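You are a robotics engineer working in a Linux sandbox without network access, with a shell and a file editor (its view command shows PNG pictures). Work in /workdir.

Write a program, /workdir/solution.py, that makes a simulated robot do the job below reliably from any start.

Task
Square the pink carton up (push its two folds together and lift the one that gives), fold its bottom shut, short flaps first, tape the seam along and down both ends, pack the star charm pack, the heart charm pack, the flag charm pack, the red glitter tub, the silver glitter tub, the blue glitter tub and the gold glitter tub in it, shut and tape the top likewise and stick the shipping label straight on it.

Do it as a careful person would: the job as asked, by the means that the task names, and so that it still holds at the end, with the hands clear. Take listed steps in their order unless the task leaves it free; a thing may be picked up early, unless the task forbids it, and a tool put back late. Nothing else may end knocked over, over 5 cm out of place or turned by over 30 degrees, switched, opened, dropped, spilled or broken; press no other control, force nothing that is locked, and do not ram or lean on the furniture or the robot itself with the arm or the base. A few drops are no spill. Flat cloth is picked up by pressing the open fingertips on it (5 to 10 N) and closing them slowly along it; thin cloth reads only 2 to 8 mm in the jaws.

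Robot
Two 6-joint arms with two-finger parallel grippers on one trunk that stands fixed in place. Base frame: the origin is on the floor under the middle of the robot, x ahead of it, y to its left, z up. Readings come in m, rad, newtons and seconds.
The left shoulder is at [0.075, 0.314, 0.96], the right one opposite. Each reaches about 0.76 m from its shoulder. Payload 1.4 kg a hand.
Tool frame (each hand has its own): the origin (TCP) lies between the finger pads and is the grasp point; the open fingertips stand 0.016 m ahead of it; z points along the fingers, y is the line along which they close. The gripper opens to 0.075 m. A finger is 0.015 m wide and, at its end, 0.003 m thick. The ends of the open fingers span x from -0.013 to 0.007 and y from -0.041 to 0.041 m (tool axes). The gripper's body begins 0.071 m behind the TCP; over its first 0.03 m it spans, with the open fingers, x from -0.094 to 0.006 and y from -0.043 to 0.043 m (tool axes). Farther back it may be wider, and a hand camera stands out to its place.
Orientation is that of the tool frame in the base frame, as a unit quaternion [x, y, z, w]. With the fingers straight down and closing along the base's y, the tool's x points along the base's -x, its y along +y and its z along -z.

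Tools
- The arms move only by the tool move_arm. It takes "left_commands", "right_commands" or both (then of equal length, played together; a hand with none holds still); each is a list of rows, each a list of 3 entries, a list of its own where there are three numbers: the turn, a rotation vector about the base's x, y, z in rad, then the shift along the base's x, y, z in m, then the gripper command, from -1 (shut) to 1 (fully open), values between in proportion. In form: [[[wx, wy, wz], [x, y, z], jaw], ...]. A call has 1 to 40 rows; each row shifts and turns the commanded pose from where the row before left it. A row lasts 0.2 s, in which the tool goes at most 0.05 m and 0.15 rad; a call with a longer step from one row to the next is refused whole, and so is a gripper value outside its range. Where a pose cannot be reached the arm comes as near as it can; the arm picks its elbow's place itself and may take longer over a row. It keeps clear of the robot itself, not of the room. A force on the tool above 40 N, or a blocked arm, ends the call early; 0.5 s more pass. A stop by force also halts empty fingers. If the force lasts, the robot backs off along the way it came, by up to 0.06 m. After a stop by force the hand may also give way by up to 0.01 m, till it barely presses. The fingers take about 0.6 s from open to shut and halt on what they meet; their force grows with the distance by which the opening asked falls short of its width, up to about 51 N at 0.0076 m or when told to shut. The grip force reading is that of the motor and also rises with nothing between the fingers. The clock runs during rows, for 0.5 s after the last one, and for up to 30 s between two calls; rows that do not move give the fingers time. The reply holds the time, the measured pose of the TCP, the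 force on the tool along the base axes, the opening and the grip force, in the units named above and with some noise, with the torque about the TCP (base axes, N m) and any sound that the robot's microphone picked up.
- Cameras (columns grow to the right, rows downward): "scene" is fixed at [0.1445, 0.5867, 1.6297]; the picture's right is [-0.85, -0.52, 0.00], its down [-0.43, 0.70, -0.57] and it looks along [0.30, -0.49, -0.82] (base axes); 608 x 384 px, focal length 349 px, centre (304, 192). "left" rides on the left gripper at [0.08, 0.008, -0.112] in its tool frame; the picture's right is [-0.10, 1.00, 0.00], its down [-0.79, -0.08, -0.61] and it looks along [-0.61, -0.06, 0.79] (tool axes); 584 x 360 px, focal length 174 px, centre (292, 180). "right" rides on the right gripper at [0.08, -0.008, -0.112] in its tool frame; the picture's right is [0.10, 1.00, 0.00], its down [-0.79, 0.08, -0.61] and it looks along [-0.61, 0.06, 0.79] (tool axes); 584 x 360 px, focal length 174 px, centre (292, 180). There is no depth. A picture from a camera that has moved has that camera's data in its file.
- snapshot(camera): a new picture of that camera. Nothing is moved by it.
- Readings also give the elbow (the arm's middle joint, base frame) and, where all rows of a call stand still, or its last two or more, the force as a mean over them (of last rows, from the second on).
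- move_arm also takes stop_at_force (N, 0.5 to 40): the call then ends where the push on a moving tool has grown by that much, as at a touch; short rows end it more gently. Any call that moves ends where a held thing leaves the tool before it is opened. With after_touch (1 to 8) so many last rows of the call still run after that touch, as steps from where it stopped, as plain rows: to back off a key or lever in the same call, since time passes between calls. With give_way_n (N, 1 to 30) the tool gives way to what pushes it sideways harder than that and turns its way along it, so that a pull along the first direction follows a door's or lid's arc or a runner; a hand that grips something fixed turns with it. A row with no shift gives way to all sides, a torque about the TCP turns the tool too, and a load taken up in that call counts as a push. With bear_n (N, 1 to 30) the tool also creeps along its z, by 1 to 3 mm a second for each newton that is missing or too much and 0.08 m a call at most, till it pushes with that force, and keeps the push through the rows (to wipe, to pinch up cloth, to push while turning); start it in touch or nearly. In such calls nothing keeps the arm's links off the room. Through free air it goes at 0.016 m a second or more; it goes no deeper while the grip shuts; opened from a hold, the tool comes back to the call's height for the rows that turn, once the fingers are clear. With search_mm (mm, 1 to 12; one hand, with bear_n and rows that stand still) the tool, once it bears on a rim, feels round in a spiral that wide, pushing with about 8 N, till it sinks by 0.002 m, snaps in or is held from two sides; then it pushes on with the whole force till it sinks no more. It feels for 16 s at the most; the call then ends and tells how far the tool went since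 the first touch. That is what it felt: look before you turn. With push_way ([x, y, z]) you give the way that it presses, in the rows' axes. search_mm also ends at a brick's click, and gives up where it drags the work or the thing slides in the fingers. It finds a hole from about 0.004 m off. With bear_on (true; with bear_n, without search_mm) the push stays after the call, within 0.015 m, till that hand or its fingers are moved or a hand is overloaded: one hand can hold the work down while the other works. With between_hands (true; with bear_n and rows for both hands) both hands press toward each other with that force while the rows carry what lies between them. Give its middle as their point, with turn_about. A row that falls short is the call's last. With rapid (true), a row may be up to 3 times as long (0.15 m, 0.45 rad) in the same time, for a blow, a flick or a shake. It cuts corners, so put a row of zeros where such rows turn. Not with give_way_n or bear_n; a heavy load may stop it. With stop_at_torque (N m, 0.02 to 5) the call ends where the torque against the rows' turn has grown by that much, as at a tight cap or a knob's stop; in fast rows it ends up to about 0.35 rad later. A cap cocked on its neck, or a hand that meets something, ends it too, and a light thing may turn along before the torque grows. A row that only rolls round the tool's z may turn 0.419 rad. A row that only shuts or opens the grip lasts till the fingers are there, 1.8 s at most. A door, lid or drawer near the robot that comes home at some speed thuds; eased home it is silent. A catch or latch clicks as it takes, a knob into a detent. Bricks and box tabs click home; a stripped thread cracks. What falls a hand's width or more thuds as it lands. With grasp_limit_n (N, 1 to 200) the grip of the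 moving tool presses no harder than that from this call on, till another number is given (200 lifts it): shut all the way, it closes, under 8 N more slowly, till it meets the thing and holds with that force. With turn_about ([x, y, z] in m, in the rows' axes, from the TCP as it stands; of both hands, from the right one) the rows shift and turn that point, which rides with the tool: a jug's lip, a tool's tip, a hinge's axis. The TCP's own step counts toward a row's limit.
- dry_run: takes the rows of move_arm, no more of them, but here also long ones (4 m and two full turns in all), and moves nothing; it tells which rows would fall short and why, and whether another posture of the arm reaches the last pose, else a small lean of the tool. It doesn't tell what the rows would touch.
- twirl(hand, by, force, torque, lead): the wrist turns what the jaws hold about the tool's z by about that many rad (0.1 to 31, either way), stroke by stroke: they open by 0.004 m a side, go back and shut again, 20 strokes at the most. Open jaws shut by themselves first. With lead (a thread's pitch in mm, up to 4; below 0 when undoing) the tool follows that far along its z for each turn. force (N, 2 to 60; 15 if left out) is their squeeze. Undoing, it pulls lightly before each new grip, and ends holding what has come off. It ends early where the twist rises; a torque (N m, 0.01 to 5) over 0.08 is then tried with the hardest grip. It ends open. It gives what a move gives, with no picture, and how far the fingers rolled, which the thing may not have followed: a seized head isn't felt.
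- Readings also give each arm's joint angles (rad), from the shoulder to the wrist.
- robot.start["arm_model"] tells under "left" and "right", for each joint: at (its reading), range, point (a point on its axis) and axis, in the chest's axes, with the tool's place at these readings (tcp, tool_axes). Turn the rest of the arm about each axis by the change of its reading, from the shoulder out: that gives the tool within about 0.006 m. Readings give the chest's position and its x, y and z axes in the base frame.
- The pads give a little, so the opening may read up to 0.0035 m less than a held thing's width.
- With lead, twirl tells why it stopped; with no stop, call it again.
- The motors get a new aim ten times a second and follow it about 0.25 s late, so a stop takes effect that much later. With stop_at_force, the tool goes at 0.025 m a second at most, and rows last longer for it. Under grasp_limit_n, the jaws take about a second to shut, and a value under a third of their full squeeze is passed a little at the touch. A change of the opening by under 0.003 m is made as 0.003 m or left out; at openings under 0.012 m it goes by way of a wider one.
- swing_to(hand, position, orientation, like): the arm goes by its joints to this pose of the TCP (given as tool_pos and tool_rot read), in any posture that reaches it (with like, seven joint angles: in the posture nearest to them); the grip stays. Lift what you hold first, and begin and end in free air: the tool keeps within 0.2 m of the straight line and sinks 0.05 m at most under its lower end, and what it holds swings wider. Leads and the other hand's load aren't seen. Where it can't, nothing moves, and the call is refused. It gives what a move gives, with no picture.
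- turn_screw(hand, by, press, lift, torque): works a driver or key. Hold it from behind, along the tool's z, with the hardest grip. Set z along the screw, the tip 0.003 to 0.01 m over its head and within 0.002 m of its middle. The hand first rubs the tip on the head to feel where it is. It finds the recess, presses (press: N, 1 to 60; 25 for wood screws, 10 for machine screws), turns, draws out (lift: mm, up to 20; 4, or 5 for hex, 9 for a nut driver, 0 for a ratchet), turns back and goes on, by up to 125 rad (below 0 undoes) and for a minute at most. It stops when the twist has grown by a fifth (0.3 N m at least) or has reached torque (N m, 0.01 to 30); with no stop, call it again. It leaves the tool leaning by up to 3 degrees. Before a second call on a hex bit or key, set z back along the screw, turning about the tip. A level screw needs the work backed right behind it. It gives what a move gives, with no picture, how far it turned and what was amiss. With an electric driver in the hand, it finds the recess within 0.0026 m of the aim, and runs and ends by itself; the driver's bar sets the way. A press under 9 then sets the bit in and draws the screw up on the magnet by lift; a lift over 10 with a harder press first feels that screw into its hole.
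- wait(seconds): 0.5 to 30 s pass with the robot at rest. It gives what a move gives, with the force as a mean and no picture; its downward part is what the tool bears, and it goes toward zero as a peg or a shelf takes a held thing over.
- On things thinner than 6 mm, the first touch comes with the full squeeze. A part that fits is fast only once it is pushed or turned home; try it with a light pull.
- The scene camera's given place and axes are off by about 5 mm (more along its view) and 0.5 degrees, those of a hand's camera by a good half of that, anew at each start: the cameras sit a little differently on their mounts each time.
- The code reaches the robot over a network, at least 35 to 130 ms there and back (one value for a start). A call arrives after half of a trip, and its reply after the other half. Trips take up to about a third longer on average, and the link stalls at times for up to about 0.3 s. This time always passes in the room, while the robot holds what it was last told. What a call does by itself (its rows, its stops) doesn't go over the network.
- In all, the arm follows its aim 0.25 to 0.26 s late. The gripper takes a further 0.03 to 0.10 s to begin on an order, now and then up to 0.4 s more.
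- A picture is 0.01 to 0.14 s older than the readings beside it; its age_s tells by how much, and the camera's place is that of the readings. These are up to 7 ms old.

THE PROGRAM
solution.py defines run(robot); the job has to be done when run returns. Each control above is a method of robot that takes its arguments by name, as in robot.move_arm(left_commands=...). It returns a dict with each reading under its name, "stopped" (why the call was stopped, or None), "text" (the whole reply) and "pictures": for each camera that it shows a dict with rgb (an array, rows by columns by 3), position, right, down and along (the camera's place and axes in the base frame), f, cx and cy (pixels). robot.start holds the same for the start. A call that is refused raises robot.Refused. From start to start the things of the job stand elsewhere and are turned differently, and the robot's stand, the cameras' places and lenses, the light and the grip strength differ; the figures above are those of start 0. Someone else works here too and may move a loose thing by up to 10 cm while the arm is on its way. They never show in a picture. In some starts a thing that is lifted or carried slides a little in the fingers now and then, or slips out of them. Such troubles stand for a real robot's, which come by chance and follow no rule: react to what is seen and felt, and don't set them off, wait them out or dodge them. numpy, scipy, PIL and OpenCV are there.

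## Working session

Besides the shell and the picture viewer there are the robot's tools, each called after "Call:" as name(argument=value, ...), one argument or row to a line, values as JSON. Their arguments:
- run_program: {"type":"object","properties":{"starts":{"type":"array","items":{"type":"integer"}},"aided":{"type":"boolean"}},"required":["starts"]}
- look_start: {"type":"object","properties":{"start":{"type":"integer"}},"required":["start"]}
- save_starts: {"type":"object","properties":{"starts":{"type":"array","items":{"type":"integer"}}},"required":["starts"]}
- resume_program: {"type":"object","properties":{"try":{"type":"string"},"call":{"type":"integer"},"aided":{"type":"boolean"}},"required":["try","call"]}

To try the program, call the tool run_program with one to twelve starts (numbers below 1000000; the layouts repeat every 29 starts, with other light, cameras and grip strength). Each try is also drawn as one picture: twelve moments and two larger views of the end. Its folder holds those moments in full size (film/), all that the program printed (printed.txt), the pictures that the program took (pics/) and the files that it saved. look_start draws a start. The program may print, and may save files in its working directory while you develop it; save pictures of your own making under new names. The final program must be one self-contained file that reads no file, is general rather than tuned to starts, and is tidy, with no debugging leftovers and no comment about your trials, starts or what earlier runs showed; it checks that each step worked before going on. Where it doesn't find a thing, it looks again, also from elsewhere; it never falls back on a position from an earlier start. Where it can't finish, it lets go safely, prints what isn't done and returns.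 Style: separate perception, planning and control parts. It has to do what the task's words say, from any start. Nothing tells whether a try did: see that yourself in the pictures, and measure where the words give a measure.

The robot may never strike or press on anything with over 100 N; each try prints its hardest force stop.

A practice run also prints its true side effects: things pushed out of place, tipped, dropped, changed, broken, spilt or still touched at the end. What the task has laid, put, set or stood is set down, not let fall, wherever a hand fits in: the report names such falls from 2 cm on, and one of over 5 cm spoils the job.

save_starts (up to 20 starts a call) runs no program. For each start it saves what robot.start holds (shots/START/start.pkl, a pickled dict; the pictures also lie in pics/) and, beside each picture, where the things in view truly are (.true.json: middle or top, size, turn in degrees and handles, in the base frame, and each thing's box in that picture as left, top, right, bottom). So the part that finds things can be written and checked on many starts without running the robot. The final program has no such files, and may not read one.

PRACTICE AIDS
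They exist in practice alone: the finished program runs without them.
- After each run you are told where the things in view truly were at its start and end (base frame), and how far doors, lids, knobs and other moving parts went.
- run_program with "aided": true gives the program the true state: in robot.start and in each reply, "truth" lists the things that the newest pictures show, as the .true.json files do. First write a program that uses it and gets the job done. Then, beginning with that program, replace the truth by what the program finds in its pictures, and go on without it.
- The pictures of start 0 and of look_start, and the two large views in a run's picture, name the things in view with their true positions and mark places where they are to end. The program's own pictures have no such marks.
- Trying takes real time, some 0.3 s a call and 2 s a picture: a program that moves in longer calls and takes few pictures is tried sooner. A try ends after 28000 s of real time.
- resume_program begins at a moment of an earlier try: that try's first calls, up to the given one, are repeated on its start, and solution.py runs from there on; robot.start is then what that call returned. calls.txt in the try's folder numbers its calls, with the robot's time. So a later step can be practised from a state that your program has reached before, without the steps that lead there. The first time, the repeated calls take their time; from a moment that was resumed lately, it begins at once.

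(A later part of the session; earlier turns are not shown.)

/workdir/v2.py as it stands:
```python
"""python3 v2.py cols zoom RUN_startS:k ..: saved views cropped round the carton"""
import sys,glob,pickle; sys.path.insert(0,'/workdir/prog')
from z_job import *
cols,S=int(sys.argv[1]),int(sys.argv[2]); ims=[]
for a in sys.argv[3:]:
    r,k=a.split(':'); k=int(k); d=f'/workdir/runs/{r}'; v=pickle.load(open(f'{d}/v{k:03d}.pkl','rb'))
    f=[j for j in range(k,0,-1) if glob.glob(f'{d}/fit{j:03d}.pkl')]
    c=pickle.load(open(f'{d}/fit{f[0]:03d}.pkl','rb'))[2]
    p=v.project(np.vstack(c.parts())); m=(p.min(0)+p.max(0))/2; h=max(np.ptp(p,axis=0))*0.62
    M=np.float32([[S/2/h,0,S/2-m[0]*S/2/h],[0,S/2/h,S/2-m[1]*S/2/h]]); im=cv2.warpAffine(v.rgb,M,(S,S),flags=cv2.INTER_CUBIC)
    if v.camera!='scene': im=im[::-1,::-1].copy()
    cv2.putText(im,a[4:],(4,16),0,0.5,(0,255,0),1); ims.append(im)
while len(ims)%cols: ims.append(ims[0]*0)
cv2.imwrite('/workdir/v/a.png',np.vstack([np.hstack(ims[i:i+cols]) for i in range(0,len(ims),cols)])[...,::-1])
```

```bash
cd /workdir && awk '/^== 5 /{f=1} /^== 7 /{f=0} f' runs/059_start8/printed.txt | grep -E "spread|carton \[|fold_short_flaps:1(09|11)" | cut -c1-220 | head -26 | tail -22; cat dev.py | head -150
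```

```text
[256] fold_short_flaps:109 l(522,-101,954) e(-2,2,-7) F(2,-2,1) w0 r(519,-258,987) e(-1,1,-1) F(5,-1,3) w0 | 
[256] fold_short_flaps:109 l(524,-103,954) e(0,0,-7) F(7,-6,2) w0 r(524,-244,980) e(2,-1,2) F(4,-1,3) w0 | 
[257] fold_short_flaps:109 l(524,-104,956) e(1,-1,-4) F(6,-4,1) w0 r(525,-234,969) e(3,-3,6) F(0,-2,6) w0 | 
[258] fold_short_flaps:109 l(521,-108,945) e(-2,1,-3) F(-7,7,-2) w0 r(527,-222,955) e(4,1,7) F(-2,-1,8) w0 | 
[259] fold_short_flaps:109 l(518,-104,926) e(-5,9,-7) F(-2,4,0) w0 r(526,-220,934) e(3,0,0) F(-1,-4,6) w0 | 
[260] fold_short_flaps:109 l(516,-106,904) e(-8,6,-13) F(-8,9,-3) w0 r(524,-221,919) e(1,0,1) F(1,-1,6) w0 | 
[261] fold_short_flaps:109 l(524,-107,897) e(1,1,-4) F(6,-4,-3) w0 r(518,-222,900) e(-5,3,-2) F(0,-3,8) w0 | 
[261] fold_short_flaps:109 l(529,-108,897) e(5,-6,7) F(7,-5,3) w0 r(518,-230,887) e(-4,2,-4) F(0,2,4) w0 | 
[262] fold_short_flaps:109 l(531,-106,895) e(7,-10,13) F(4,-5,8) w0 r(518,-235,881) e(-4,2,-3) F(2,3,4) w0 | 
[265] fold_short_flaps:111 l(530,-36,997) e(2,-1,-3) F(7,-5,2) w0 r(520,-300,1002) e(2,-1,0) F(0,0,0) w0 | 
   carton [48, 49, 50] (523,-146) y-89 l2 f(5,-19,73,73) a0.78 n242 err(-2,0,1) -0.4 | C(602,-148,866) y91 t90 bbf=-16 bw=93 lbf=70 lw=87 rw=87
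     left=1     right=-18     near=56     far=70   carton [48, 49, 50] (523,-145) y-89 l2 f(4,-18,58,70) a0.79 n248 err(-2,0,1) -0.4 | C(602,-148,866) y91 t90 bbf=-16 bw=93 lbf=70 lw=87 rw=87
[273] spread:120 r(488,-148,942) e(-5,-2,-3) F(5,2,3) w44 | C(602,-148,866) y91 t90 bbf=-16 bw=93 lbf=70 lw=87 rw=87
[274] spread:121 r(494,-145,939) e(1,0,-1) F(-2,-2,-3) w70 | C(602,-154,866) y92 t90 bbf=-16 bw=93 lbf=71 lw=87 rw=87
[277] spread:122 r(486,-148,894) e(-6,-2,-3) F(0,0,2) w66 | C(599,-160,866) y94 t90 bbf=-16 bw=93 lbf=80 lw=87 rw=87
[280] spread:126 r(479,-199,901) e(1,0,-2) F(4,1,1) w66 | C(591,-181,866) y110 t90 bbf=-16 bw=93 lbf=74 lw=87 rw=87
[281] spread:127 r(476,-199,898) e(-2,0,2) F(1,1,3) w66 | C(588,-181,867) y111 t90 bbf=-16 bw=93 lbf=74 lw=87 rw=87
   carton [51, 52] (507,-199) y-59 l-8 f(1,-17,105,105) a0.30 n47 err(-21,30,1) 9.8 | C(588,-181,866) y111 t90 bbf=-16 bw=93 lbf=74 lw=87 rw=87
   carton [51, 52] (516,-203) y-69 l3 f(4,-14,105,105) a0.86 n151 err(1,1,1) -0.4 | C(588,-181,866) y111 t90 bbf=-16 bw=93 lbf=74 lw=87 rw=87
   carton [53, 54, 55] (510,-211) y-68 l-4 f(32,2,86,86) a0.10 n26 err(-10,-24,-29) 22.2 | C(451,-221,896) y90 t179 fbf=6 lbf=70 lw=89 rtf=-52 rw=89
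   carton [53, 54, 55] (435,-224) y-80 l9 f(30,-1,86,86) a0.21 n65 err(61,-2,-29) 9.6 | C(451,-221,896) y90 t179 fbf=6 lbf=70 lw=89 rtf=-52 rw=89
     left=22     right=38   carton [53, 54, 55] (430,-224) y-76 l17 f(27,39,86,86) a0.16 n49 err(56,-6,-29) 13.7 | C(451,-221,896) y90 t179 fbf=6 lbf=70 lw=89 rtf=-52 rw=89
"""development harness: logging, checkpoints, resume"""
import sys,os,glob,pickle,time,traceback,json
sys.path.insert(0,'/workdir/prog')
from z_job import *
import z_job,h_eyes,d_finders
np.set_printoptions(precision=3,suppress=True,linewidth=220)
I=lambda v,k=1:'('+','.join(str(int(round(x*k))) for x in v)+')'
def startno(): return int(os.getcwd().split('start')[-1].split('_')[0])
class Proxy:
    def __init__(s,robot): s.r=robot; s.start=robot.start; s.Refused=robot.Refused; s.n=0; s.truth={}; s.fresh={}; s.note(robot.start); s.after=None
    def note(s,reply):
        for t in reply.get('truth') or []: s.truth[t['name']]=t; s.fresh[t['name']]=t
    def __getattr__(s,name):
        def call(**k):
            s.n+=1; reply=getattr(s.r,name)(**k)
            if name=='snapshot': s.note(reply)
            else:
                s.fresh={}
                ex={k:v for k,v in reply.items() if v and ('reach' in k or not k.startswith(('left','right','chest','time','text','truth','pictures','stops so far')))}
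                if ex: print('      !',str(ex)[:170])
            return reply
        return call
def told(T):
    o=[]
    for k,t in T.items():
        if k=='pink carton': o.append(f"C{I(t['centre'],1e3)} y{t['yaw']:.0f} t{t['tilt']}")
        elif k=='shipping label' and not(t['tilt']==0 and t['centre'][2]==0.815): o.append(f"L{I(t['centre'],1e3)} y{t['yaw']:.0f} t{t['tilt']}")
        elif 'carton' in k and abs(t.get('now',0))>2.5: o.append(''.join(w[0] for w in k.split()[2:])+f"={t['now']:.0f}")
    return ' '.join(sorted(o))
def carton_error(c,T):
    f=T.get('pink carton')
    if not f: return ''
    ws=[w.mean(0) for w in c.parts()[:2]]; e=min((w-f['centre'] for w in ws),key=np.linalg.norm)
    return f"err{I(e,1e3)} {wrap(c.yaw-f['yaw'],180):.1f}"
def show(c): return f"{I(c.place,1e3)} y{c.yaw:.0f} l{c.lean:.0f} f{I(c.flaps)}"
class Dev:
    def __init__(s,robot,verbose=(),peek=(),limit=1e9):
        s.limit=limit
        s.robot=Proxy(robot); s.verbose,s.peek=verbose,peek; s.step=''; s.done=[]; s.k=0; s.saved=[]
        state=None
        if robot.start['time']>0.5:
            for f in sorted(glob.glob(f'/workdir/runs/*_start{startno()}*/ck_*.pkl')):
                t=float(f.split('_')[-1][:-4])
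                if abs(t-robot.start['time'])<0.4:
                    c=pickle.load(open(f,'rb'))
                    if all(gap(c['read'][h],read_pose(robot.start,h))[0]<0.002 for h in HANDS): state=c
            if not state: raise SystemExit('no checkpoint')
            s.robot.start=dict(robot.start,pictures=state['pictures']); s.robot.n=state['n']; s.done=state['done']; s.robot.truth=state['truth']
        s.pictures={h:{k:v for k,v in p.items() if k!='rgb'} for h,p in s.robot.start['pictures'].items()}
        s.job=job=Job(s.robot)
        if state:
            job.rig.hands=state['hands']; job.eyes.optics=state['optics']; job.eyes.scene=state['scene']
            for name,d in state['own'].items(): (job if name=='job' else getattr(job,name)).__dict__.update(d)
        s.hook()
    def log(s,tag):
        rig=s.job.rig; t=f"[{rig.now['time']:.0f}] {tag}"
        for h in s.moved:
            t+=f" {h[0]}{I(rig.pose(h)[:3,3],1e3)} e{I(rig.lag(h),1e3)} F{I(rig.now[h+'_contact_force'])} w{rig.opening(h)*1e3:.0f}"
        g=s.robot.fresh.get('blue tape gun'); H=s.job.gunner.held
        if g and H is not None:
            G=rig.pose('right')@inv(H); t+=f" G{I(G[:3,3]-g['centre'],1e3)} R{I(apply(inv(s.job.eyes.scene.carton.frame())@G,Gun.ROLLER),1e3)}"
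            import gt; Gt=gt.true_gun(g,G)[0]; t+=f" dG{I(gt.delta(G,Gt)[1])} Rt{I(apply(inv(s.job.eyes.scene.carton.frame())@Gt,Gun.ROLLER),1e3)}"
        print(t,'|',told(s.robot.fresh),flush=True)
    def hook(s):
        rig,eyes=s.job.rig,s.job.eyes; move,view=rig.move,eyes.view
        def init(e,why):
            Exception.__init__(e,why); print(f'\n## TROUBLE call {s.robot.n} t={rig.now["time"]:.0f} {s.step}:',why[:120],[f'{f.name}:{f.lineno}' for f in traceback.extract_stack() if '/prog/' in f.filename][1:6],flush=True)
        Trouble.__init__=init
        def match(names): return any(n in s.step for n in names)
        def moved(legs,**k):
            fr=sys._getframe(1); name=fr.f_code.co_name
            if name=='track': fr=fr.f_back
            while fr.f_code.co_name in ('<lambda>','go_on','press','glide','roll'): fr=fr.f_back
            tag=f'{fr.f_code.co_name}:{fr.f_lineno}'; s.moved=list(legs)
            try: move(legs,**k)
            finally:
                if name!='travel' and match(s.peek):
                    for c in ('scene','left','right')[:3 if 'label on' in s.step else 1]: s.robot.snapshot(camera=c)
                if name!='travel' and match(s.verbose): s.log(tag)
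        rig.move=moved
        def viewed(camera,*a):
            v=view(camera,*a); s.k+=1
            if s.step!='find the things' or os.path.exists('/workdir/KEEP_SURVEY'):
                w=copy.copy(v); w.rgb=np.uint8(v.rgb.clip(0,255)); w.clear=np.uint8(v.clear); w.truth=dict(s.robot.fresh); w.step=s.step; w.index=s.k; v.index=s.k
                pickle.dump(w,open(f'v{s.k:03d}.pkl','wb'))
            return v
        eyes.view=viewed
        ids=lambda V:[getattr(v,'index',0) for v in V]
        def fc(views,guess,*a):
            c,fit=d_finders.fit_carton(views,guess,*a); pickle.dump((guess,a,c),open(f'fit{ids(views)[0]:03d}.pkl','wb'))
            print(f"   carton {ids(views)} {show(c)} a{fit.agreement:.2f} n{fit.count} {carton_error(c,s.robot.fresh)} | {told(s.robot.fresh)}"); return c,fit
        def ft(views,kind,*a,**k):
            th,sc=d_finders.find_thing(views,kind,*a,**k); t=s.robot.fresh.get(kind.name)
            print(f"   {kind.name} {ids(views)[:3]} {I(th.place,1e3)} s{sc:.2f}",t and f"err{I(th.place-t['centre'][:2],1e3)} {wrap(th.yaw-t['yaw'],90) if kind.symmetry else 0:.0f} z{t['centre'][2]} t{t.get('tilt')}"); return th,sc
        def fg(view,guess):
            G=d_finders.gun_near(view,guess); t=s.robot.fresh.get('blue tape gun')
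            print(f"   gun {ids([view])}",G is not None and f"{I(G[:3,3],1e3)} y{bearing(G[:,0]):.0f} d{I((inv(guess)@G)[:3,3],1e3)}",t and G is not None and f"err{I(G[:3,3]-t['centre'],1e3)} {wrap(bearing(G[:,0])-t['yaw']):.1f}"); return G
        def fh(view,guess):
            import gt
            G=d_finders.gun_in_hand(view,guess); t=s.robot.fresh.get('blue tape gun')
            print(f"   in hand {ids([view])}",G is not None and f"d{I((inv(guess)@G)[:3,3],1e3)}{I(np.degrees(rotvec((inv(guess)@G)[:3,:3])))}",t and G is not None and f"roller err{I(G[:3,:3].T@(apply(G,Gun.ROLLER)-apply(gt.true_gun(t,G)[0],Gun.ROLLER)),1e3)}"); return G
        def fa(views,c,side):
            a=d_finders.flap_angle(views,c,side); print(f'     {side}={a:.0f}',end=''); return a
        for m in list(sys.modules.values()):
            if getattr(m,'__file__',None) and '/prog/' in m.__file__ and os.path.basename(m.__file__)>='h':
                m.fit_carton,m.find_thing,m.gun_near,m.gun_in_hand,m.flap_angle=fc,ft,fg,fh,fa
    def checkpoint(s):
        job=s.job; job.rig.now=s.robot.wait(seconds=0.5); t=job.rig.now['time']
        plain=lambda o:{k:v for k,v in o.__dict__.items() if not isinstance(v,(Rig,Eyes,Worker)) and not callable(v) and k!='troubles'}
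        own={k:plain(v) for k,v in job.__dict__.items() if isinstance(v,Worker)}; own['job']=plain(job)
        pickle.dump(dict(n=s.robot.n,done=s.done,hands=job.rig.hands,optics=job.eyes.optics,scene=job.eyes.scene,own=own,pictures=s.pictures,truth=s.robot.truth,
                         read={h:read_pose(job.rig.now,h) for h in HANDS}),open(f'ck_{len(s.done):02d}_{t:.2f}.pkl','wb'))
        print(f'\n== {len(s.done)} {s.step}: t={t:.1f} call {s.robot.n}',flush=True)
    def run(s,last=None,steps=None):
        try:
            for words,step in steps or s.job.steps():
                if words in s.done: continue
                s.step=words
                if s.job.rig.now['time']>s.limit: print('## OUT OF TIME'); break
                s.job.persist(step) if hasattr(s.job,'persist') else step()
                s.done.append(words); s.checkpoint()
                if last and last in words: break
        except Trouble as e: print('TROUBLE',s.step,':',e,'@',[f'{f.name}:{f.lineno}' for f in traceback.extract_tb(e.__traceback__)][1:5]); s.robot.snapshot(camera='scene'); print(told(s.robot.fresh))
        except Exception: traceback.print_exc(file=sys.stdout)
        if not last and not steps:
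            s.step='withdraw'
            try: s.job.withdraw(len(s.done)<len(s.job.steps()))
            except Exception: traceback.print_exc(file=sys.stdout)
        print(' '*2600+'.')
```

```bash
cd /workdir && awk '/^== 5 /{f=1} /^== 6 /{f=0} f' runs/059_start8/printed.txt | grep -E "ramp_down|carton \[|fold_short_flaps:1(06|09|11)" | cut -c1-190 | head -32 | tail -27; python3 v2.py 3 330 059_start8:48 059_start8:49 059_start8:50 059_start8:45 059_start8:46 059_start8:47
```

```text
[226] ramp_down:89 r(512,-245,985) e(3,0,4) F(-3,2,11) w0 | 
[226] ramp_down:89 r(513,-234,971) e(4,5,-3) F(-3,-2,4) w0 | 
[228] ramp_down:92 r(511,-276,1026) e(2,2,-3) F(1,1,-2) w0 | 
   carton [42, 43, 44] (511,-167) y-88 l5 f(4,-13,5,28) a0.88 n241 err(-1,1,1) 0.0 | C(589,-171,866) y92 t90 bbf=-16 bw=96 lbf=23 lw=84 rw=84
     left=2     right=-18     near=56     far=24   carton [42, 43, 44] (512,-167) y-88 l5 f(3,-18,57,26) a0.80 n235 err(-1,0,1) -0.3 | C(589,-171,866) y92 t90 bbf=-16 bw=96 lbf=23 lw=84 rw=8
     left=2     right=-18     near=58     far=22[241] ramp_down:87 r(497,-101,979) e(-1,0,1) F(-1,-1,1) w0 | 
[242] ramp_down:89 r(494,-110,959) e(-4,-5,-7) F(0,0,2) w0 | 
[242] ramp_down:89 r(496,-108,959) e(-2,-3,-6) F(-1,0,0) w0 | 
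[243] ramp_down:89 r(499,-108,963) e(1,-3,-3) F(1,0,0) w0 | 
[244] ramp_down:89 r(498,-107,963) e(0,-2,-3) F(2,2,1) w0 | 
[245] ramp_down:89 r(498,-106,963) e(0,-1,-3) F(-2,-1,-2) w0 | 
[246] ramp_down:92 r(502,-57,1030) e(2,4,3) F(-5,-3,-3) w0 | 
   carton [45, 46, 47] (511,-168) y-88 l4 f(4,-17,7,29) a0.88 n246 err(-2,1,1) 0.1 | C(589,-171,866) y92 t90 bbf=-16 bw=96 lbf=23 lw=84 rw=84
     left=2     right=-18     near=56     far=24   carton [45, 46, 47] (511,-167) y-88 l5 f(3,-18,56,26) a0.83 n246 err(-1,0,1) -0.4 | C(589,-171,866) y92 t90 bbf=-16 bw=96 lbf=23 lw=84 rw=8
     left=2     right=-18     near=56     far=22[255] fold_short_flaps:106 l(520,-90,971) e(-4,3,-3) F(0,0,2) w0 r(516,-279,994) e(-3,1,-2) F(6,0,2) w0 | 
[256] fold_short_flaps:109 l(522,-101,954) e(-2,2,-7) F(2,-2,1) w0 r(519,-258,987) e(-1,1,-1) F(5,-1,3) w0 | 
[256] fold_short_flaps:109 l(524,-103,954) e(0,0,-7) F(7,-6,2) w0 r(524,-244,980) e(2,-1,2) F(4,-1,3) w0 | 
[257] fold_short_flaps:109 l(524,-104,956) e(1,-1,-4) F(6,-4,1) w0 r(525,-234,969) e(3,-3,6) F(0,-2,6) w0 | 
[258] fold_short_flaps:109 l(521,-108,945) e(-2,1,-3) F(-7,7,-2) w0 r(527,-222,955) e(4,1,7) F(-2,-1,8) w0 | 
[259] fold_short_flaps:109 l(518,-104,926) e(-5,9,-7) F(-2,4,0) w0 r(526,-220,934) e(3,0,0) F(-1,-4,6) w0 | 
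[260] fold_short_flaps:109 l(516,-106,904) e(-8,6,-13) F(-8,9,-3) w0 r(524,-221,919) e(1,0,1) F(1,-1,6) w0 | 
[261] fold_short_flaps:109 l(524,-107,897) e(1,1,-4) F(6,-4,-3) w0 r(518,-222,900) e(-5,3,-2) F(0,-3,8) w0 | 
[261] fold_short_flaps:109 l(529,-108,897) e(5,-6,7) F(7,-5,3) w0 r(518,-230,887) e(-4,2,-4) F(0,2,4) w0 | 
[262] fold_short_flaps:109 l(531,-106,895) e(7,-10,13) F(4,-5,8) w0 r(518,-235,881) e(-4,2,-3) F(2,3,4) w0 | 
[265] fold_short_flaps:111 l(530,-36,997) e(2,-1,-3) F(7,-5,2) w0 r(520,-300,1002) e(2,-1,0) F(0,0,0) w0 | 
   carton [48, 49, 50] (523,-146) y-89 l2 f(5,-19,73,73) a0.78 n242 err(-2,0,1) -0.4 | C(602,-148,866) y91 t90 bbf=-16 bw=93 lbf=70 lw=87 rw=87
     left=1     right=-18     near=56     far=70   carton [48, 49, 50] (523,-145) y-89 l2 f(4,-18,58,70) a0.79 n248 err(-2,0,1) -0.4 | C(602,-148,866) y91 t90 bbf=-16 bw=93 lbf=70 lw=87 rw=8
```

View /workdir/v/a.png

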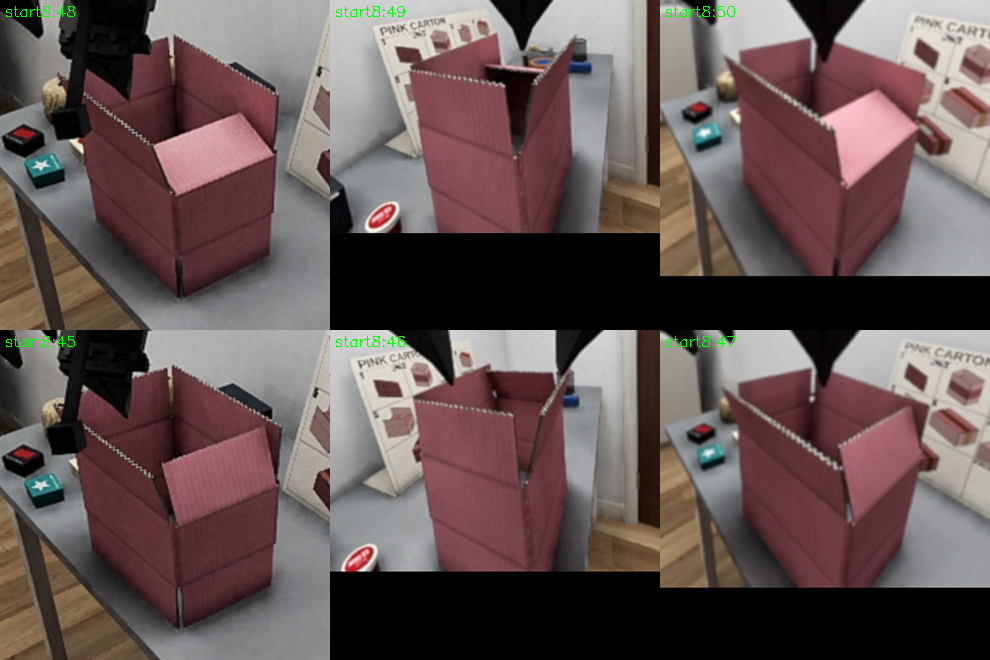

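```bash
cd /workdir && cat prog/h_eyes.py; sed -n 1,125p prog/d_finders.py
```

```text
from g_rig import *

# ---------------------------------------------------------------------------------------------------------------------
# Looking: moving the cameras to where they can see, and keeping the scene up to date
# ---------------------------------------------------------------------------------------------------------------------

GOODS_AREA, LABEL_AREA, GUN_AREA = ((0.22, -0.35), (0.8, 0.45)), ((0.45, -0.2), (0.85, 0.35)), ((0.25, -0.85), (0.78, -0.25))


class Eyes:
    def __init__(self, rig, optics):
        self.rig, self.optics, self.scene, self.latest = rig, optics, None, []

    def view(self, camera, hide_loads=True):
        arms = np.vstack([self.rig.spheres(hand, hide_loads) for hand in HANDS if hand != camera])
        return self.optics.view(camera, self.rig.snapshot(camera), self.rig.opening(camera) if camera in HANDS else 0, arms)

    def tour(self, hand, poses, solids):
        views = []
        for T in poses:
            self.rig.travel({hand: T}, solids, OPEN)
            views.append(self.view(hand))
        self.rig.travel({hand: REST[hand]}, solids)
        return views

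    def survey(self):
        """Calibrates the arms on the flat carton and finds everything."""
        self.rig.travel(REST, UNSURVEYED, OPEN)
        views = [self.view("scene")]
        for hand, above in zip(HANDS, (OVER_GOODS, OVER_GUN)):
            views += self.tour(hand, [ARMS[hand].pose(vec(*q)) for q in CALIBRATION[hand]] + above, UNSURVEYED)
        guess = search_carton(views[:1], Carton(vec(0.45, -0.18), -90, 88, standing=False), 0.18, 30)
        carton, agreement = self.optics.calibrate(views, fit_carton(views[:1], guess, 0, 0)[0])
        expect(agreement > 0.7, "the flat carton is not found")
        self.rig.set_biases(self.optics.biases)
        gun, score = find_gun(views, *GUN_AREA)
        expect(score > 0.5, "the tape gun is not found")
        label, score = find_thing(views, LABEL, *LABEL_AREA)
        expect(score > 0.5, "the shipping label is not found")
        goods = find_goods(views, GOODS, *GOODS_AREA, [label.place])
        known = [carton.solid(), *Gun.solids(gun), *feeder(label), *(thing.solid() for thing in goods.values())]
        front, side, clutter = survey_table(views, known)
        self.scene = Scene(carton, goods, gun, label, front, clutter + feeder(label), side)

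    def carton(self, guess, hands=HANDS, lean=6.0, loose=()):
        """Looks at the carton with the fixed camera and from the given hands, which go to where they see it well.

        `loose` names the flaps whose angles are to be measured.
        """
        scene = self.scene
        scene.carton, scene.becoming = guess, (scene.carton, *scene.becoming)[:4]
        self.rig.travel({hand: vantage(hand, guess, scene.solids()) for hand in hands}, scene.solids())
        views = self.latest = [self.view(camera) for camera in ("scene", *hands)]
        doubts = [12 if side in loose else 2 for side in SIDES]
        carton, fit = fit_carton(views, guess, lean, doubts)
        if fit.agreement < 0.75:
            other = fit_carton(views, search_carton(views, guess, 0.12, 30), lean, doubts)
            carton, fit = max((carton, fit), other, key=lambda found: found[1].count)
        for again in (True, False):
            fitted, carton = carton, carton.folded(**{side: flap_angle(views, carton, side) for side in loose})
            if not again or max(abs(np.subtract(carton.flaps, fitted.flaps))) < 9:
                break
            carton, fit = fit_carton(views, carton, lean, 2)
        expect(fit.agreement > 0.45, "the carton is not seen as it should be")
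        scene.carton, scene.becoming = carton, ()
        return carton

    def carton_anew(self, hands):
        """Finds the carton wherever it has got to, in whichever of its possible shapes."""
        scene = self.scene
        self.rig.travel({hand: REST[hand] for hand in hands}, scene.solids() + [shape.solid() for shape in scene.becoming])
        views = [self.view(camera) for camera in ("scene", *hands)]
        found = [fit_carton(views, guess, 12, [12 if side in shape.loose() else 1 for side in SIDES])
                 for shape in (scene.carton, *scene.becoming) for guess in (shape, search_carton(views, shape, 0.12, 45))]
        best = max(found, key=lambda option: option[1].count * option[1].agreement)[0]
        self.carton(best, hands, lean=8, loose=best.loose())

    def glance(self, *hands):
        """The carton as seen from where the hands are now, or None if it isn't about where it was."""
        carton, fit = fit_carton([self.view(camera) for camera in ("scene", *hands)], self.scene.carton, 0, 3)
        return carton if fit.agreement > 0.5 else None

    def carton_stayed(self, *hands):
        carton = self.glance(*hands)
        return carton is not None and np.linalg.norm(carton.place - self.scene.carton.place) < 0.012

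    def goods(self, kinds):
        """Looks the table over for goods whose place is not known."""
        scene = self.scene
        for kind in kinds:
            scene.goods.pop(kind, None)
        self.rig.travel(REST, scene.solids())
        views = [self.view("scene")]
        for hand, poses in (("left", OVER_GOODS), ("right", [vantage("right", scene.carton, scene.solids())])):
            views += self.tour(hand, [T for T in poses if merit(hand, [T], scene.solids(), 0.075) > 0.5], scene.solids())
            for view in views:
                view.hide(scene.carton.parts(), margin=2)
            taken = [thing.place for thing in (scene.label, *scene.goods.values())]
            scene.goods.update(find_goods(views, [kind for kind in kinds if kind not in scene.goods], *GOODS_AREA, taken))
            if all(kind in scene.goods for kind in kinds):
                return
        raise Trouble("not all the goods are found")

    def inside(self, kinds):
        """Those of the goods that are seen to stand in the open carton."""
        carton, solids = self.scene.carton, self.scene.solids()
        self.rig.travel({"left": REST["left"], "right": over_carton("right", carton, solids)}, solids, OPEN)
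        taken = [Stowage.way(carton, kind)[-1][:2, 3] for kind in self.scene.packed]
        views, span = [self.view("right")], vec(0.07, 0.1)
        return [kind for kind in kinds if find_thing(views, kind, carton.place - span, carton.place + span, taken, TABLE + Stowage.FLOOR)[1] > 0.55]

    def thing(self, hand, thing):
        """A thing as a hand above it sees it: about where it was, unless it plainly stands farther off; or None."""
        views, taken = [self.view(hand)], [other.place for other in self.scene.goods.values() if other.kind != thing.kind]
        seen, score = find_thing(views, thing.kind, thing.place - 0.02, thing.place + 0.02, taken)
        if score < 0.75 and (moved := find_thing(views, thing.kind, thing.place - 0.11, thing.place + 0.11, taken))[1] > 0.8:
            seen, score = moved
        turn = wrap(seen.yaw - thing.yaw, thing.kind.symmetry) if thing.kind.symmetry else 0.0
        return replace(seen, yaw=thing.yaw + turn) if score > 0.52 else None

    def gun(self, guess=None):
        """Looks for the gun: first under the right hand if it is thought to lie there, then all over its side of the table."""
        scene = self.scene
        gun = None if guess is None else gun_near(self.view("right"), guess)
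        if gun is None:
            gun, score = find_gun(self.tour("right", OVER_GUN, scene.solids()), *GUN_AREA)
            expect(score > 0.5, "the tape gun is not found")
        scene.gun = gun

    def label(self):
        """Looks closely at the label on its feeder, and farther round if it isn't there."""
        scene = self.scene
        target = vec(*scene.label.place, TABLE + LABEL.height)
        options = [eye(target, 0.23, pointing(yaw, pitch)) for pitch in (30, 40, 50) for yaw in (-15, -30)]
        self.rig.travel({"left": max(options, key=lambda T: merit("left", [T], scene.solids(), 0.075, 0.03))}, scene.solids(), OPEN)
        label, score = find_thing([self.view("left")], LABEL, scene.label.place - 0.02, scene.label.place + 0.02)
        if score < 0.5:
            label, score = find_thing([self.view("scene"), *self.tour("left", OVER_GOODS, scene.solids())], LABEL, *LABEL_AREA)
        expect(score > 0.5, "the shipping label is not found")
        scene.label = label

    def label_on_feeder(self):
        """Tells whether the left hand, which is above the dark feeder, still sees white on it."""
        view, label = self.view("left"), self.scene.label
        rgb, seen = view.lookup(apply(upright(label.place, wrap(label.yaw, 180)), grid((0, -0.022), (0.04, 0.024), LABEL.height, 0.004)))
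        return seen.any() and (rgb[seen].min(1) > 0.7 * view.table_grey()).mean() > 0.5

    def label_on(self, carton):
        """The label on the carton's top as the latest views of the carton show it, or None."""
        place = Sticker.place(carton)[:3, 3]
        label, score = find_thing(self.latest, LABEL, place[:2] - 0.02, place[:2] + 0.02, base=place[2] - LABEL.height)
        return label if score > 0.5 else None
from c_sight import *
from scipy.linalg import block_diag

# ---------------------------------------------------------------------------------------------------------------------
# Perception: calibrating the arms on the flat carton, and finding the things of the job
# ---------------------------------------------------------------------------------------------------------------------


def spread(*deviations):
    return np.diag(np.hstack(deviations) ** 2)


class Optics:
    """Knows where the cameras truly are, and turns pictures into views."""

    # The readings are close to the truth in the middle of the work space; most of their error is in the wrist.
    MIDDLE = vec(0.05, 0.62, 1.52, 0.98, 1.53, 0.2)
    OFFSETS, OFFSET_SPREAD = vec(0, 0.009, 0.006, 0, 0, 0), vec(0.01, 0.007, 0.009, 0.045, 0.03, 0.045)

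    def __init__(self, pictures, tools):
        self.given = {hand: inv(tools[hand]) @ camera_pose(pictures[hand]) for hand in HANDS}
        self.biases = {hand: self.bias(hand, np.r_[self.OFFSETS, np.zeros(9)]) for hand in HANDS}
        self.scene = np.eye(4)

    def bias(self, hand, values):
        arm = ARMS[hand]
        error = arm.pose(self.MIDDLE + values[:6] + arm.sag(self.MIDDLE))[:3, 3] - arm.pose(self.MIDDLE)[:3, 3]
        return Bias(arm, self.given[hand] @ twist(values[9:]), values[:6], values[6:9] - error)

    def view(self, camera, picture, opening, arms):
        """`arms` are spheres round those parts of the robot that may be in the way."""
        view = View(camera, picture)
        self.place(view)
        view.hide_balls(arms)
        if camera in HANDS:
            view.hide(hand_parts(opening), view.pose @ inv(self.biases[camera].mount))
        return view

    def place(self, view):
        if view.camera in HANDS:
            bias = self.biases[view.camera]
            view.pose = bias.true(view.given @ inv(self.given[view.camera])) @ bias.mount
        else:
            view.pose = view.given @ self.scene

    def fit_mount(self, hand, views):
        """The camera's place on the tool, from the outline of the open fingers."""
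        bare = [view.above_row(205) for view in views if view.camera == hand]
        fingers = {"black": finger_parts(0.075)}
        return fit_outline(lambda x: (fingers, [self.given[hand] @ twist(x)] * len(bare)), np.zeros(6),
                           spread([0.003] * 3, [0.004] * 3), bare, (14, 7, 3, 2), (1e-5, 1e-5))

    def calibrate(self, views, carton):
        """Fits the errors of both arms and all cameras to many views of the flat carton."""
        start = [*carton.place, np.radians(carton.yaw), *np.zeros(6)]
        priors = [spread(0.02, 0.02, 0.05, 0.005, 0.005, 0.008, [0.009] * 3)]
        for hand in HANDS:
            mount = self.fit_mount(hand, views)
            start += [*self.OFFSETS, 0, 0, 0, *mount.values]
            priors += [spread(self.OFFSET_SPREAD, [0.0025] * 3), mount.covariance + spread([0.001] * 3, [0.005] * 3)]
        joints = {}
        for view in views:
            if view.camera in HANDS:
                q = ARMS[view.camera].solve(view.given @ inv(self.given[view.camera]))[0]
                joints[view] = q + ARMS[view.camera].sag(q)

        def model(x):
            self.biases = {hand: self.bias(hand, values) for hand, values in zip(HANDS, x[9:].reshape(2, 15))}
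            self.scene, poses = twist(x[3:9]), []
            for view in views:
                bias = self.biases.get(view.camera)
                poses.append(shifted(bias.arm.pose(joints[view] + bias.offsets), bias.shift) @ bias.mount if bias
                             else view.given @ self.scene)
            return {"lit pink": replace(carton, place=x[:2], yaw=np.degrees(x[2])).upper_face()}, poses

        fit = fit_outline(model, np.array(start), block_diag(*priors), views, (30, 30, 20, 12, 7, 4, 3, 3))
        for view, pose in zip(views, model(fit.values)[1]):
            view.pose = pose
        return replace(carton, place=fit.values[:2], yaw=np.degrees(fit.values[2])), fit.agreement


def find_thing(views, kind, low, high, taken=(), base=TABLE):
    """The best match for a kind of thing within an area, and its score."""
    def yaws(first, last, step):
        return np.arange(first, last, step) if kind.symmetry else [0.0]

    height, margin = base + kind.height, kind.half + 0.015
    plan = Plan(views, np.subtract(low, margin), np.add(high, margin), height, 0.002)
    place, yaw, _ = plan.match(kind.zones, kind.shape, yaws(-kind.symmetry / 2, kind.symmetry / 2, 9), taken)
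    plan = Plan(views, place - margin - 0.025, place + margin + 0.025, height, 0.001)
    place, yaw, score = plan.match(kind.zones, kind.shape, yaws(yaw - 9, yaw + 10, 1.5), taken)
    return Thing(kind, place, yaw), score


def find_goods(views, kinds, low, high, taken):
    """Those of the goods that are found in an area; the silver tub comes last, as the other tubs' rims resemble it."""
    found = {}
    for kind in sorted(kinds, key=lambda kind: "silver" in kind.name):
        thing, score = find_thing(views, kind, low, high, taken + [other.place for other in found.values()])
        if score > 0.62:
            found[kind] = thing
    return found


def search_carton(views, guess, span, turn):
    """The place and yaw, roughly, at which the carton's shape covers the most pink and the least else."""
    masks = []
    for view in views:
        pink = view.layer("pink")[0] * view.clear
        masks.append(cv2.resize(2 * pink - view.clear, None, fx=0.25, fy=0.25, interpolation=cv2.INTER_AREA) / (pink.sum() + 500))
    best = -np.inf, guess
    for yaw in guess.yaw + np.arange(-turn, turn + 1, 7.5):
        corners = np.vstack(replace(guess, yaw=yaw).parts())
        for shift in grid((-span, -span), (span + 0.001, span + 0.001), 0.0, 0.02).reshape(-1, 3):
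            score = 0
            for view, mask in zip(views, masks):
                hull = cv2.convexHull((view.project(corners + shift).clip(-2e4, 2e4) * 4).astype(np.int32))
                score += mask[cv2.fillConvexPoly(np.zeros(mask.shape, np.uint8), hull, 1, shift=4) > 0].sum()
            if score > best[0]:
                best = score, replace(guess, place=guess.place + shift[:2], yaw=yaw)
    return best[1]


def fit_carton(views, guess, lean=6.0, flaps=15.0):
    """The carton that fits the pink outline best; lean and flaps tell how far those may be from the guess."""
```

```bash
cd /workdir && cat prog/c_sight.py
```

```text
from b_things import *

# ---------------------------------------------------------------------------------------------------------------------
# Perception: pictures, and fitting the outlines of models to them
# ---------------------------------------------------------------------------------------------------------------------

BALL = np.array([unit(p) for p in itertools.product((-1, 0, 1), repeat=3) if any(p)])


def sample(image, pixels):
    flat = np.asarray(pixels, np.float32).reshape(-1, 2).clip(-1e4, 1e4)
    padded = np.resize(flat, (-(-len(flat) // 1024) * 1024, 2)).reshape(-1, 1024, 2)
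    values = cv2.remap(image, padded[..., 0], padded[..., 1], cv2.INTER_LINEAR, borderMode=cv2.BORDER_REPLICATE)
    return values.reshape((-1,) + image.shape[2:])[:len(flat)].reshape(np.shape(pixels)[:-1] + image.shape[2:])


def balanced(rgb):
    """The picture with its colour cast taken out, judged by the grey table and walls."""
    few = rgb[::3, ::3].reshape(-1, 3)
    log = np.log(few + 4)
    red, blue = log[:, 0] - log[:, 1], log[:, 2] - log[:, 1]
    grey = (few[:, 1] > 50) & (few.max(1) < 250) & (abs(red) < 0.13) & (abs(blue) < 0.2)
    cast = vec(np.median(red[grey]), 0, np.median(blue[grey])) if grey.sum() > 300 else np.zeros(3)
    return (rgb * np.exp(-cast)).astype(np.float32)


def grid(low, high, height, step):
    """Level points in rows along x and columns along y."""
    x, y = np.meshgrid(*(np.arange(a, b, step) for a, b in zip(low, high)), indexing="ij")
    return np.dstack([x, y, np.full_like(x, height)])


def camera_pose(picture):
    return frame(picture["position"], axes(picture["along"], x=picture["right"]))


class View:
    """A picture, the pose of the camera that took it, and which of its pixels the robot itself hides."""

    # Ranges of log(red / green) and log(blue / green), and a mix of the channels that steps across the colour's edge.
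    COLOURS = {"pink": ((0.15, 0.85), (-0.06, 0.35), (1.0, -1.8, 0.8)),
               "orange": ((0.3, 1.5), (-4.0, -0.55), (0.7, 0.3, -1.0)),
               "blue": ((-4.0, -0.25), (0.3, 3.0), (-1.0, 0.0, 1.0))}

    def __init__(self, camera, picture):
        self.camera, self.given = camera, camera_pose(picture)
        self.pose = self.given
        self.rgb = cv2.GaussianBlur(balanced(np.asarray(picture["rgb"], np.float32)), (0, 0), 0.6)
        self.f, self.centre = picture["f"], vec(picture["cx"] - 0.5, picture["cy"] - 0.5)
        self.clear = np.zeros(self.rgb.shape[:2], np.float32)
        self.clear[2:-2, 2:-2] = 1
        self.layers = {}

    def pixels(self, local):
        return local[..., :2] / np.maximum(local[..., 2:], 2e-3) * self.f + self.centre

    def project(self, points):
        return self.pixels(apply(inv(self.pose), points))

    def silhouette(self, parts):
        """The mask of convex parts, given in the camera's frame."""
        mask = np.zeros(self.rgb.shape[:2], np.uint8)
        for part in parts:
            if part[:, 2].max() > 0.01:
                hull = cv2.convexHull((self.pixels(part).clip(-2e4, 2e4) * 16).astype(np.int32))
                cv2.fillConvexPoly(mask, hull, 1, shift=4)
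        return mask

    def hide(self, parts, T=np.eye(4), margin=6):
        mask = self.silhouette([apply(inv(self.pose) @ T, part) for part in parts])
        self.clear[cv2.dilate(mask, np.ones((2 * margin + 1,) * 2, np.uint8)) > 0] = 0

    def hide_balls(self, spheres):
        self.hide([ball[:3] + ball[3] * BALL for ball in spheres if apply(inv(self.pose), ball[:3])[2] > ball[3]], margin=1)

    def above_row(self, row):
        """A copy in which all that lies above a row is in sight."""
        other = copy.copy(self)
        other.clear = np.zeros_like(self.clear)
        other.clear[2:row, 2:-2] = 1
        return other

    def lookup(self, points):
        """The colours at points of the room, and which of the points are in sight."""
        pixels = self.project(points)
        return sample(self.rgb, pixels), sample(self.clear, pixels) > 0.99

    def table_grey(self):
        rgb, seen = self.lookup(grid((0.3, -0.7), (0.75, 0.4), TABLE, 0.01))
        grey = seen & (rgb.min(2) > 0.85 * rgb.max(2)) & (rgb.min(2) > 60)
        return np.median(rgb[grey]) if grey.sum() > 20 else 160.0

    def edges(self):
        if "edges" not in self.layers:
            green = np.log(self.rgb[..., 1] + 20)
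            slope = np.hypot(cv2.Sobel(green, -1, 1, 0), cv2.Sobel(green, -1, 0, 1)) / 8
            self.layers["edges"] = cv2.GaussianBlur(np.float32(ramp(slope, 0.015, 0.1)), (0, 0), 1.0)
        return self.layers["edges"]

    def layer(self, colour):
        """Where a colour is, and a measure of it that changes linearly across an edge."""
        if colour == "black":
            light = self.rgb.mean(2)
            return np.float32(light < 0.45 * np.percentile(light[::4, ::4], 80)), -light
        if colour == "lit pink":
            mask, amount = self.layer("pink")
            red = self.rgb[..., 0]
            return mask * (red > 0.78 * cv2.dilate(red * mask, np.ones((9, 9), np.uint8))), red + 0.5 * amount
        if colour == "deep blue":
            mask, amount = self.layer("blue")
            return mask * (amount > 0.5 * cv2.dilate(amount, np.ones((15, 15), np.uint8))), self.rgb[..., 2].copy()
        if colour not in self.layers:
            (red_low, red_high), (blue_low, blue_high), mix = self.COLOURS[colour]
            log = np.log(self.rgb + 4)
            red, blue = log[..., 0] - log[..., 1], log[..., 2] - log[..., 1]
            mask = (red > red_low) & (red < red_high) & (blue > blue_low) & (blue < blue_high) & (self.rgb.max(2) > 28)
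            self.layers[colour] = mask.astype(np.float32), self.rgb @ np.float32(mix)
        return self.layers[colour]


def ramp(value, low, high):
    return np.clip((value - low) / (high - low), 0, 1)


class Plan:
    """What several views show at one height, seen from straight above, and how much of each colour is where."""

    def __init__(self, views, low, high, height, step):
        self.points, self.step = grid(low, high, height, step), step
        total, weights = np.full(self.points.shape, 1e-6), np.full(self.points.shape[:2], 1e-6)
        for view in views:
            rgb, seen = view.lookup(self.points)
            ray = view.pose[:3, 3] - self.points
            weight = seen * (ray[..., 2].clip(0) / (ray * ray).sum(2)) ** 3
            total += rgb * (weight / view.table_grey())[..., None]
            weights += weight
        self.seen, self.rgb = weights > 0.002, np.float32(total / weights[..., None])
        log = np.log(self.rgb + 0.03)
        red, blue, light = log[..., 0] - log[..., 1], log[..., 2] - log[..., 1], self.rgb.mean(2)
        around = cv2.medianBlur(np.uint8(100 * light.clip(0.75, 1.2)), 2 * round(0.05 / step) + 1) / 100
        light, tint = light / around, np.hypot(red, blue)
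        slopes = [cv2.Sobel(cv2.GaussianBlur(np.log(self.rgb + 0.15), (0, 0), 0.001 / step), -1, *way) / (8 * step)
                  for way in ((1, 0), (0, 1))]
        self.layers = {
            "edge": ramp(np.linalg.norm(np.dstack(slopes), axis=2), 20, 120),
            "teal": ramp(red, -0.1, -0.3) * ramp(abs(blue), 0.35, 0.2) * ramp(light, 0.3, 0.5),
            "red": ramp(red, 0.25, 0.6) * ramp(abs(blue), 0.6, 0.35) * ramp(self.rgb[..., 0], 0.4, 0.6),
            "blue": ramp(blue, 0.1, 0.3) * ramp(red, -0.05, -0.2) * ramp(self.rgb[..., 2], 0.25, 0.4),
            "yellow": ramp(blue, -0.15, -0.45) * ramp(red, 0.4, 0.28) * ramp(light, 0.6, 0.85),
            "orange": ramp(blue, -0.3, -0.6) * ramp(red, 0.25, 0.4),
            "cream": ramp(blue, -0.03, -0.09) * ramp(tint, 0.45, 0.3) * ramp(light, 0.95, 1.15),
            "white": ramp(tint, 0.3, 0.15) * ramp(light, 1.0, 1.25),
            "pale": ramp(light, 0.9, 1.2),
            "charcoal": ramp(light, 0.9, 0.6) * ramp(light, 0.1, 0.22) * ramp(red, 0.7, 0.4),
            "wood": ramp(red - blue, 0.25, 0.45) * ramp(blue, -0.1, -0.2),
            "table": ramp(tint, 0.22, 0.14) * ramp(red - blue, 0.09, 0.04) * ramp(light, 0.45, 0.6)}

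    def layer(self, name):
        values = 1 - self.layers[name[4:]] if name.startswith("not ") else self.layers[name]
        return np.float32(values * self.seen)

    def match(self, zones, shape, yaws, taken=()):
        """The place and yaw at which rings of given colours fit best, and the score, from 0 to 1.

        A zone is (inner size, outer size, colour); shape(u, v) is the size of the ring that a point lies on.
        """
        span = np.arange(-round(0.065 / self.step), round(0.065 / self.step) + 1) * self.step
        x, y = np.meshgrid(span, span, indexing="ij")
        free = np.ones(self.seen.shape, bool)
        for place in taken:
            free &= np.linalg.norm(self.points[..., :2] - place, axis=2) > 0.033
        scores = []
        for yaw in yaws:
            size, score = shape(x * cos(yaw) + y * sin(yaw), y * cos(yaw) - x * sin(yaw)), free * 1.0
            for inner, outer, colour in zones:
                ring = np.float32(ramp(size, inner - self.step / 2, inner + self.step / 2) *
                                  ramp(size, outer + self.step / 2, outer - self.step / 2))
                share = cv2.filter2D(self.layer(colour), -1, ring / ring.sum(), borderType=cv2.BORDER_CONSTANT)
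                score = score * share.clip(0) ** (1 / len(zones))
            scores.append(score)
        k, row, column = np.unravel_index(np.argmax(scores), np.shape(scores))
        return self.points[row, column, :2], yaws[k], scores[k][row, column]


def outline(view, parts, spacing=6.0):
    """Points on the joint outline of convex parts in the camera's frame: the two corners that each lies between,
    its share of the way from the first to the second, and the outward normal in the picture."""
    corners = np.vstack(parts)
    pixels, ends, shares, normals, first = view.pixels(corners), [], [], [], 0
    for part in parts:
        if part[:, 2].min() > 0.01:
            hull = first + cv2.convexHull(np.float32(pixels[first:first + len(part)]), returnPoints=False).ravel()
            for a, b in zip(hull, np.roll(hull, -1)):
                along = pixels[b] - pixels[a]
                length = np.hypot(*along)
                count = min(int(length / spacing + 0.6), 60)
                ends += [(a, b)] * count
                shares += [(k + 0.5) / count for k in range(count)]
                normals += [(along[1] / length, -along[0] / length)] * count if count else []
        first += len(part)
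    if not ends:
        return np.zeros((0, 2), int), np.zeros((0, 1)), np.zeros((0, 2))
    ends, shares, normals = np.array(ends), np.array(shares)[:, None], np.array(normals)
    at, covered = view.pixels(between(corners, ends, shares)), view.silhouette(parts).astype(np.float32)
    keep = (sample(view.clear, at) > 0.99) & (sample(covered, at + 1.5 * normals) + sample(covered, at + 4 * normals) < 0.6)
    return ends[keep], shares[keep], normals[keep]


def between(corners, ends, shares):
    return corners[..., ends[:, 0], :] * (1 - shares) + corners[..., ends[:, 1], :] * shares


def find_edges(view, colour, pixels, normals, reach):
    """Offsets along the normals to where the colour ends, and which of them were found."""
    mask, amount = view.layer(colour)
    steps = np.arange(-reach - 3, reach + 3.01, 0.5)
    lines = pixels[:, None] + steps[None, :, None] * normals[:, None]
    inside, level, clear = sample(mask, lines) > 0.5, sample(amount, lines), sample(view.clear, lines) > 0.99
    slope = level[:, 5:-7] - level[:, 7:-5]
    fits = inside[:, :-12] & inside[:, 3:-9] & ~inside[:, 12:] & clear[:, :-12] & clear[:, 12:] & (slope > 2.0)
    fits &= (slope >= level[:, 4:-8] - level[:, 6:-6]) & (slope >= level[:, 6:-6] - level[:, 8:-4])
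    score = np.where(fits, np.sqrt(abs(slope)) * np.exp(-0.5 * (steps[6:-6] / (0.7 * reach)) ** 2), 0)
    best, rows = score.argmax(1), np.arange(len(pixels))
    before, at, after = (level[rows, best + 5 + k] - level[rows, best + 7 + k] for k in (-1, 0, 1))
    fine = 0.5 * (before - after) / np.minimum(before - 2 * at + after, -1e-6)
    return steps[6:-6][best] + 0.5 * np.clip(fine, -1, 1), score[rows, best] > 0


@dataclass
class Fit:
    values: np.ndarray
    covariance: np.ndarray
    agreement: float
    count: int


def fit_outline(model, start, covariance, views, reaches, wobble=(0.001, 0.002)):
    """Fits the values of a model to the outlines in several views, with a Gaussian prior.

    model(values) gives the convex parts by colour and the pose of each view's camera. Each camera may also be off by
    `wobble` (m, rad) on its own. `agreement` is the share of the visible outline that lies on an edge of its colour.
    """
    prior = np.linalg.inv(covariance)
    own_prior = np.diag(np.repeat(wobble, 3) ** -2.0)
    values, own = np.array(start, float), np.zeros((len(views), 6))
    for reach in reaches:
        tried = [model(values + step) for step in np.vstack([np.zeros(len(values)), 1e-5 * np.eye(len(values))])]
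        hessian, gradient, systems, seen, met = prior.copy(), prior @ (start - values), [], 0, 0
        stacked = {colour: np.array([np.vstack(parts[colour]) for parts, _ in tried]) for colour in tried[0][0]}
        for index, view in enumerate(views):
            cameras = np.array([poses[index] for _, poses in tried]) @ twist(own[index])
            rows, errors = [np.zeros((0, len(values) + 6))], [np.zeros(0)]
            for colour, parts in tried[0][0].items():
                ends, shares, normals = outline(view, [apply(inv(cameras[0]), part) for part in parts])
                if len(ends):
                    points = between((stacked[colour] - cameras[:, None, :3, 3]) @ cameras[:, :3, :3], ends, shares)
                    p = points[0]
                    offsets, found = find_edges(view, colour, view.pixels(p), normals, reach)
                    pull = np.column_stack([normals, -(normals * p[:, :2]).sum(1) / p[:, 2]]) * view.f / p[:, 2:]
                    slopes = ((points[1:] - p) * pull).sum(2).T / 1e-5
                    rows.append(np.hstack([slopes, -pull, np.cross(pull, p)])[found])
                    errors.append(offsets[found])
                    seen, met = seen + len(ends), met + (found & (abs(offsets) < 1.6)).sum()
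            J, error = np.vstack(rows), np.concatenate(errors)
            weight = 1 / (1 + (error / (0.3 * reach)) ** 2) / (0.6 + 0.15 * reach) ** 2
            H, g = J.T @ (J * weight[:, None]), J.T @ (weight * error)
            solved = np.linalg.solve(H[-6:, -6:] + own_prior, np.column_stack([H[-6:, :-6], g[-6:] - own_prior @ own[index]]))
            hessian += H[:-6, :-6] - H[:-6, -6:] @ solved[:, :-1]
            gradient += g[:-6] - H[:-6, -6:] @ solved[:, -1]
            systems.append(solved)
        step = np.linalg.solve(hessian, gradient)
        values = values + step
        own += np.array([solved[:, -1] - solved[:, :-1] @ step for solved in systems])
    return Fit(values, np.linalg.inv(hessian), met / max(seen, 1), int(met))
```

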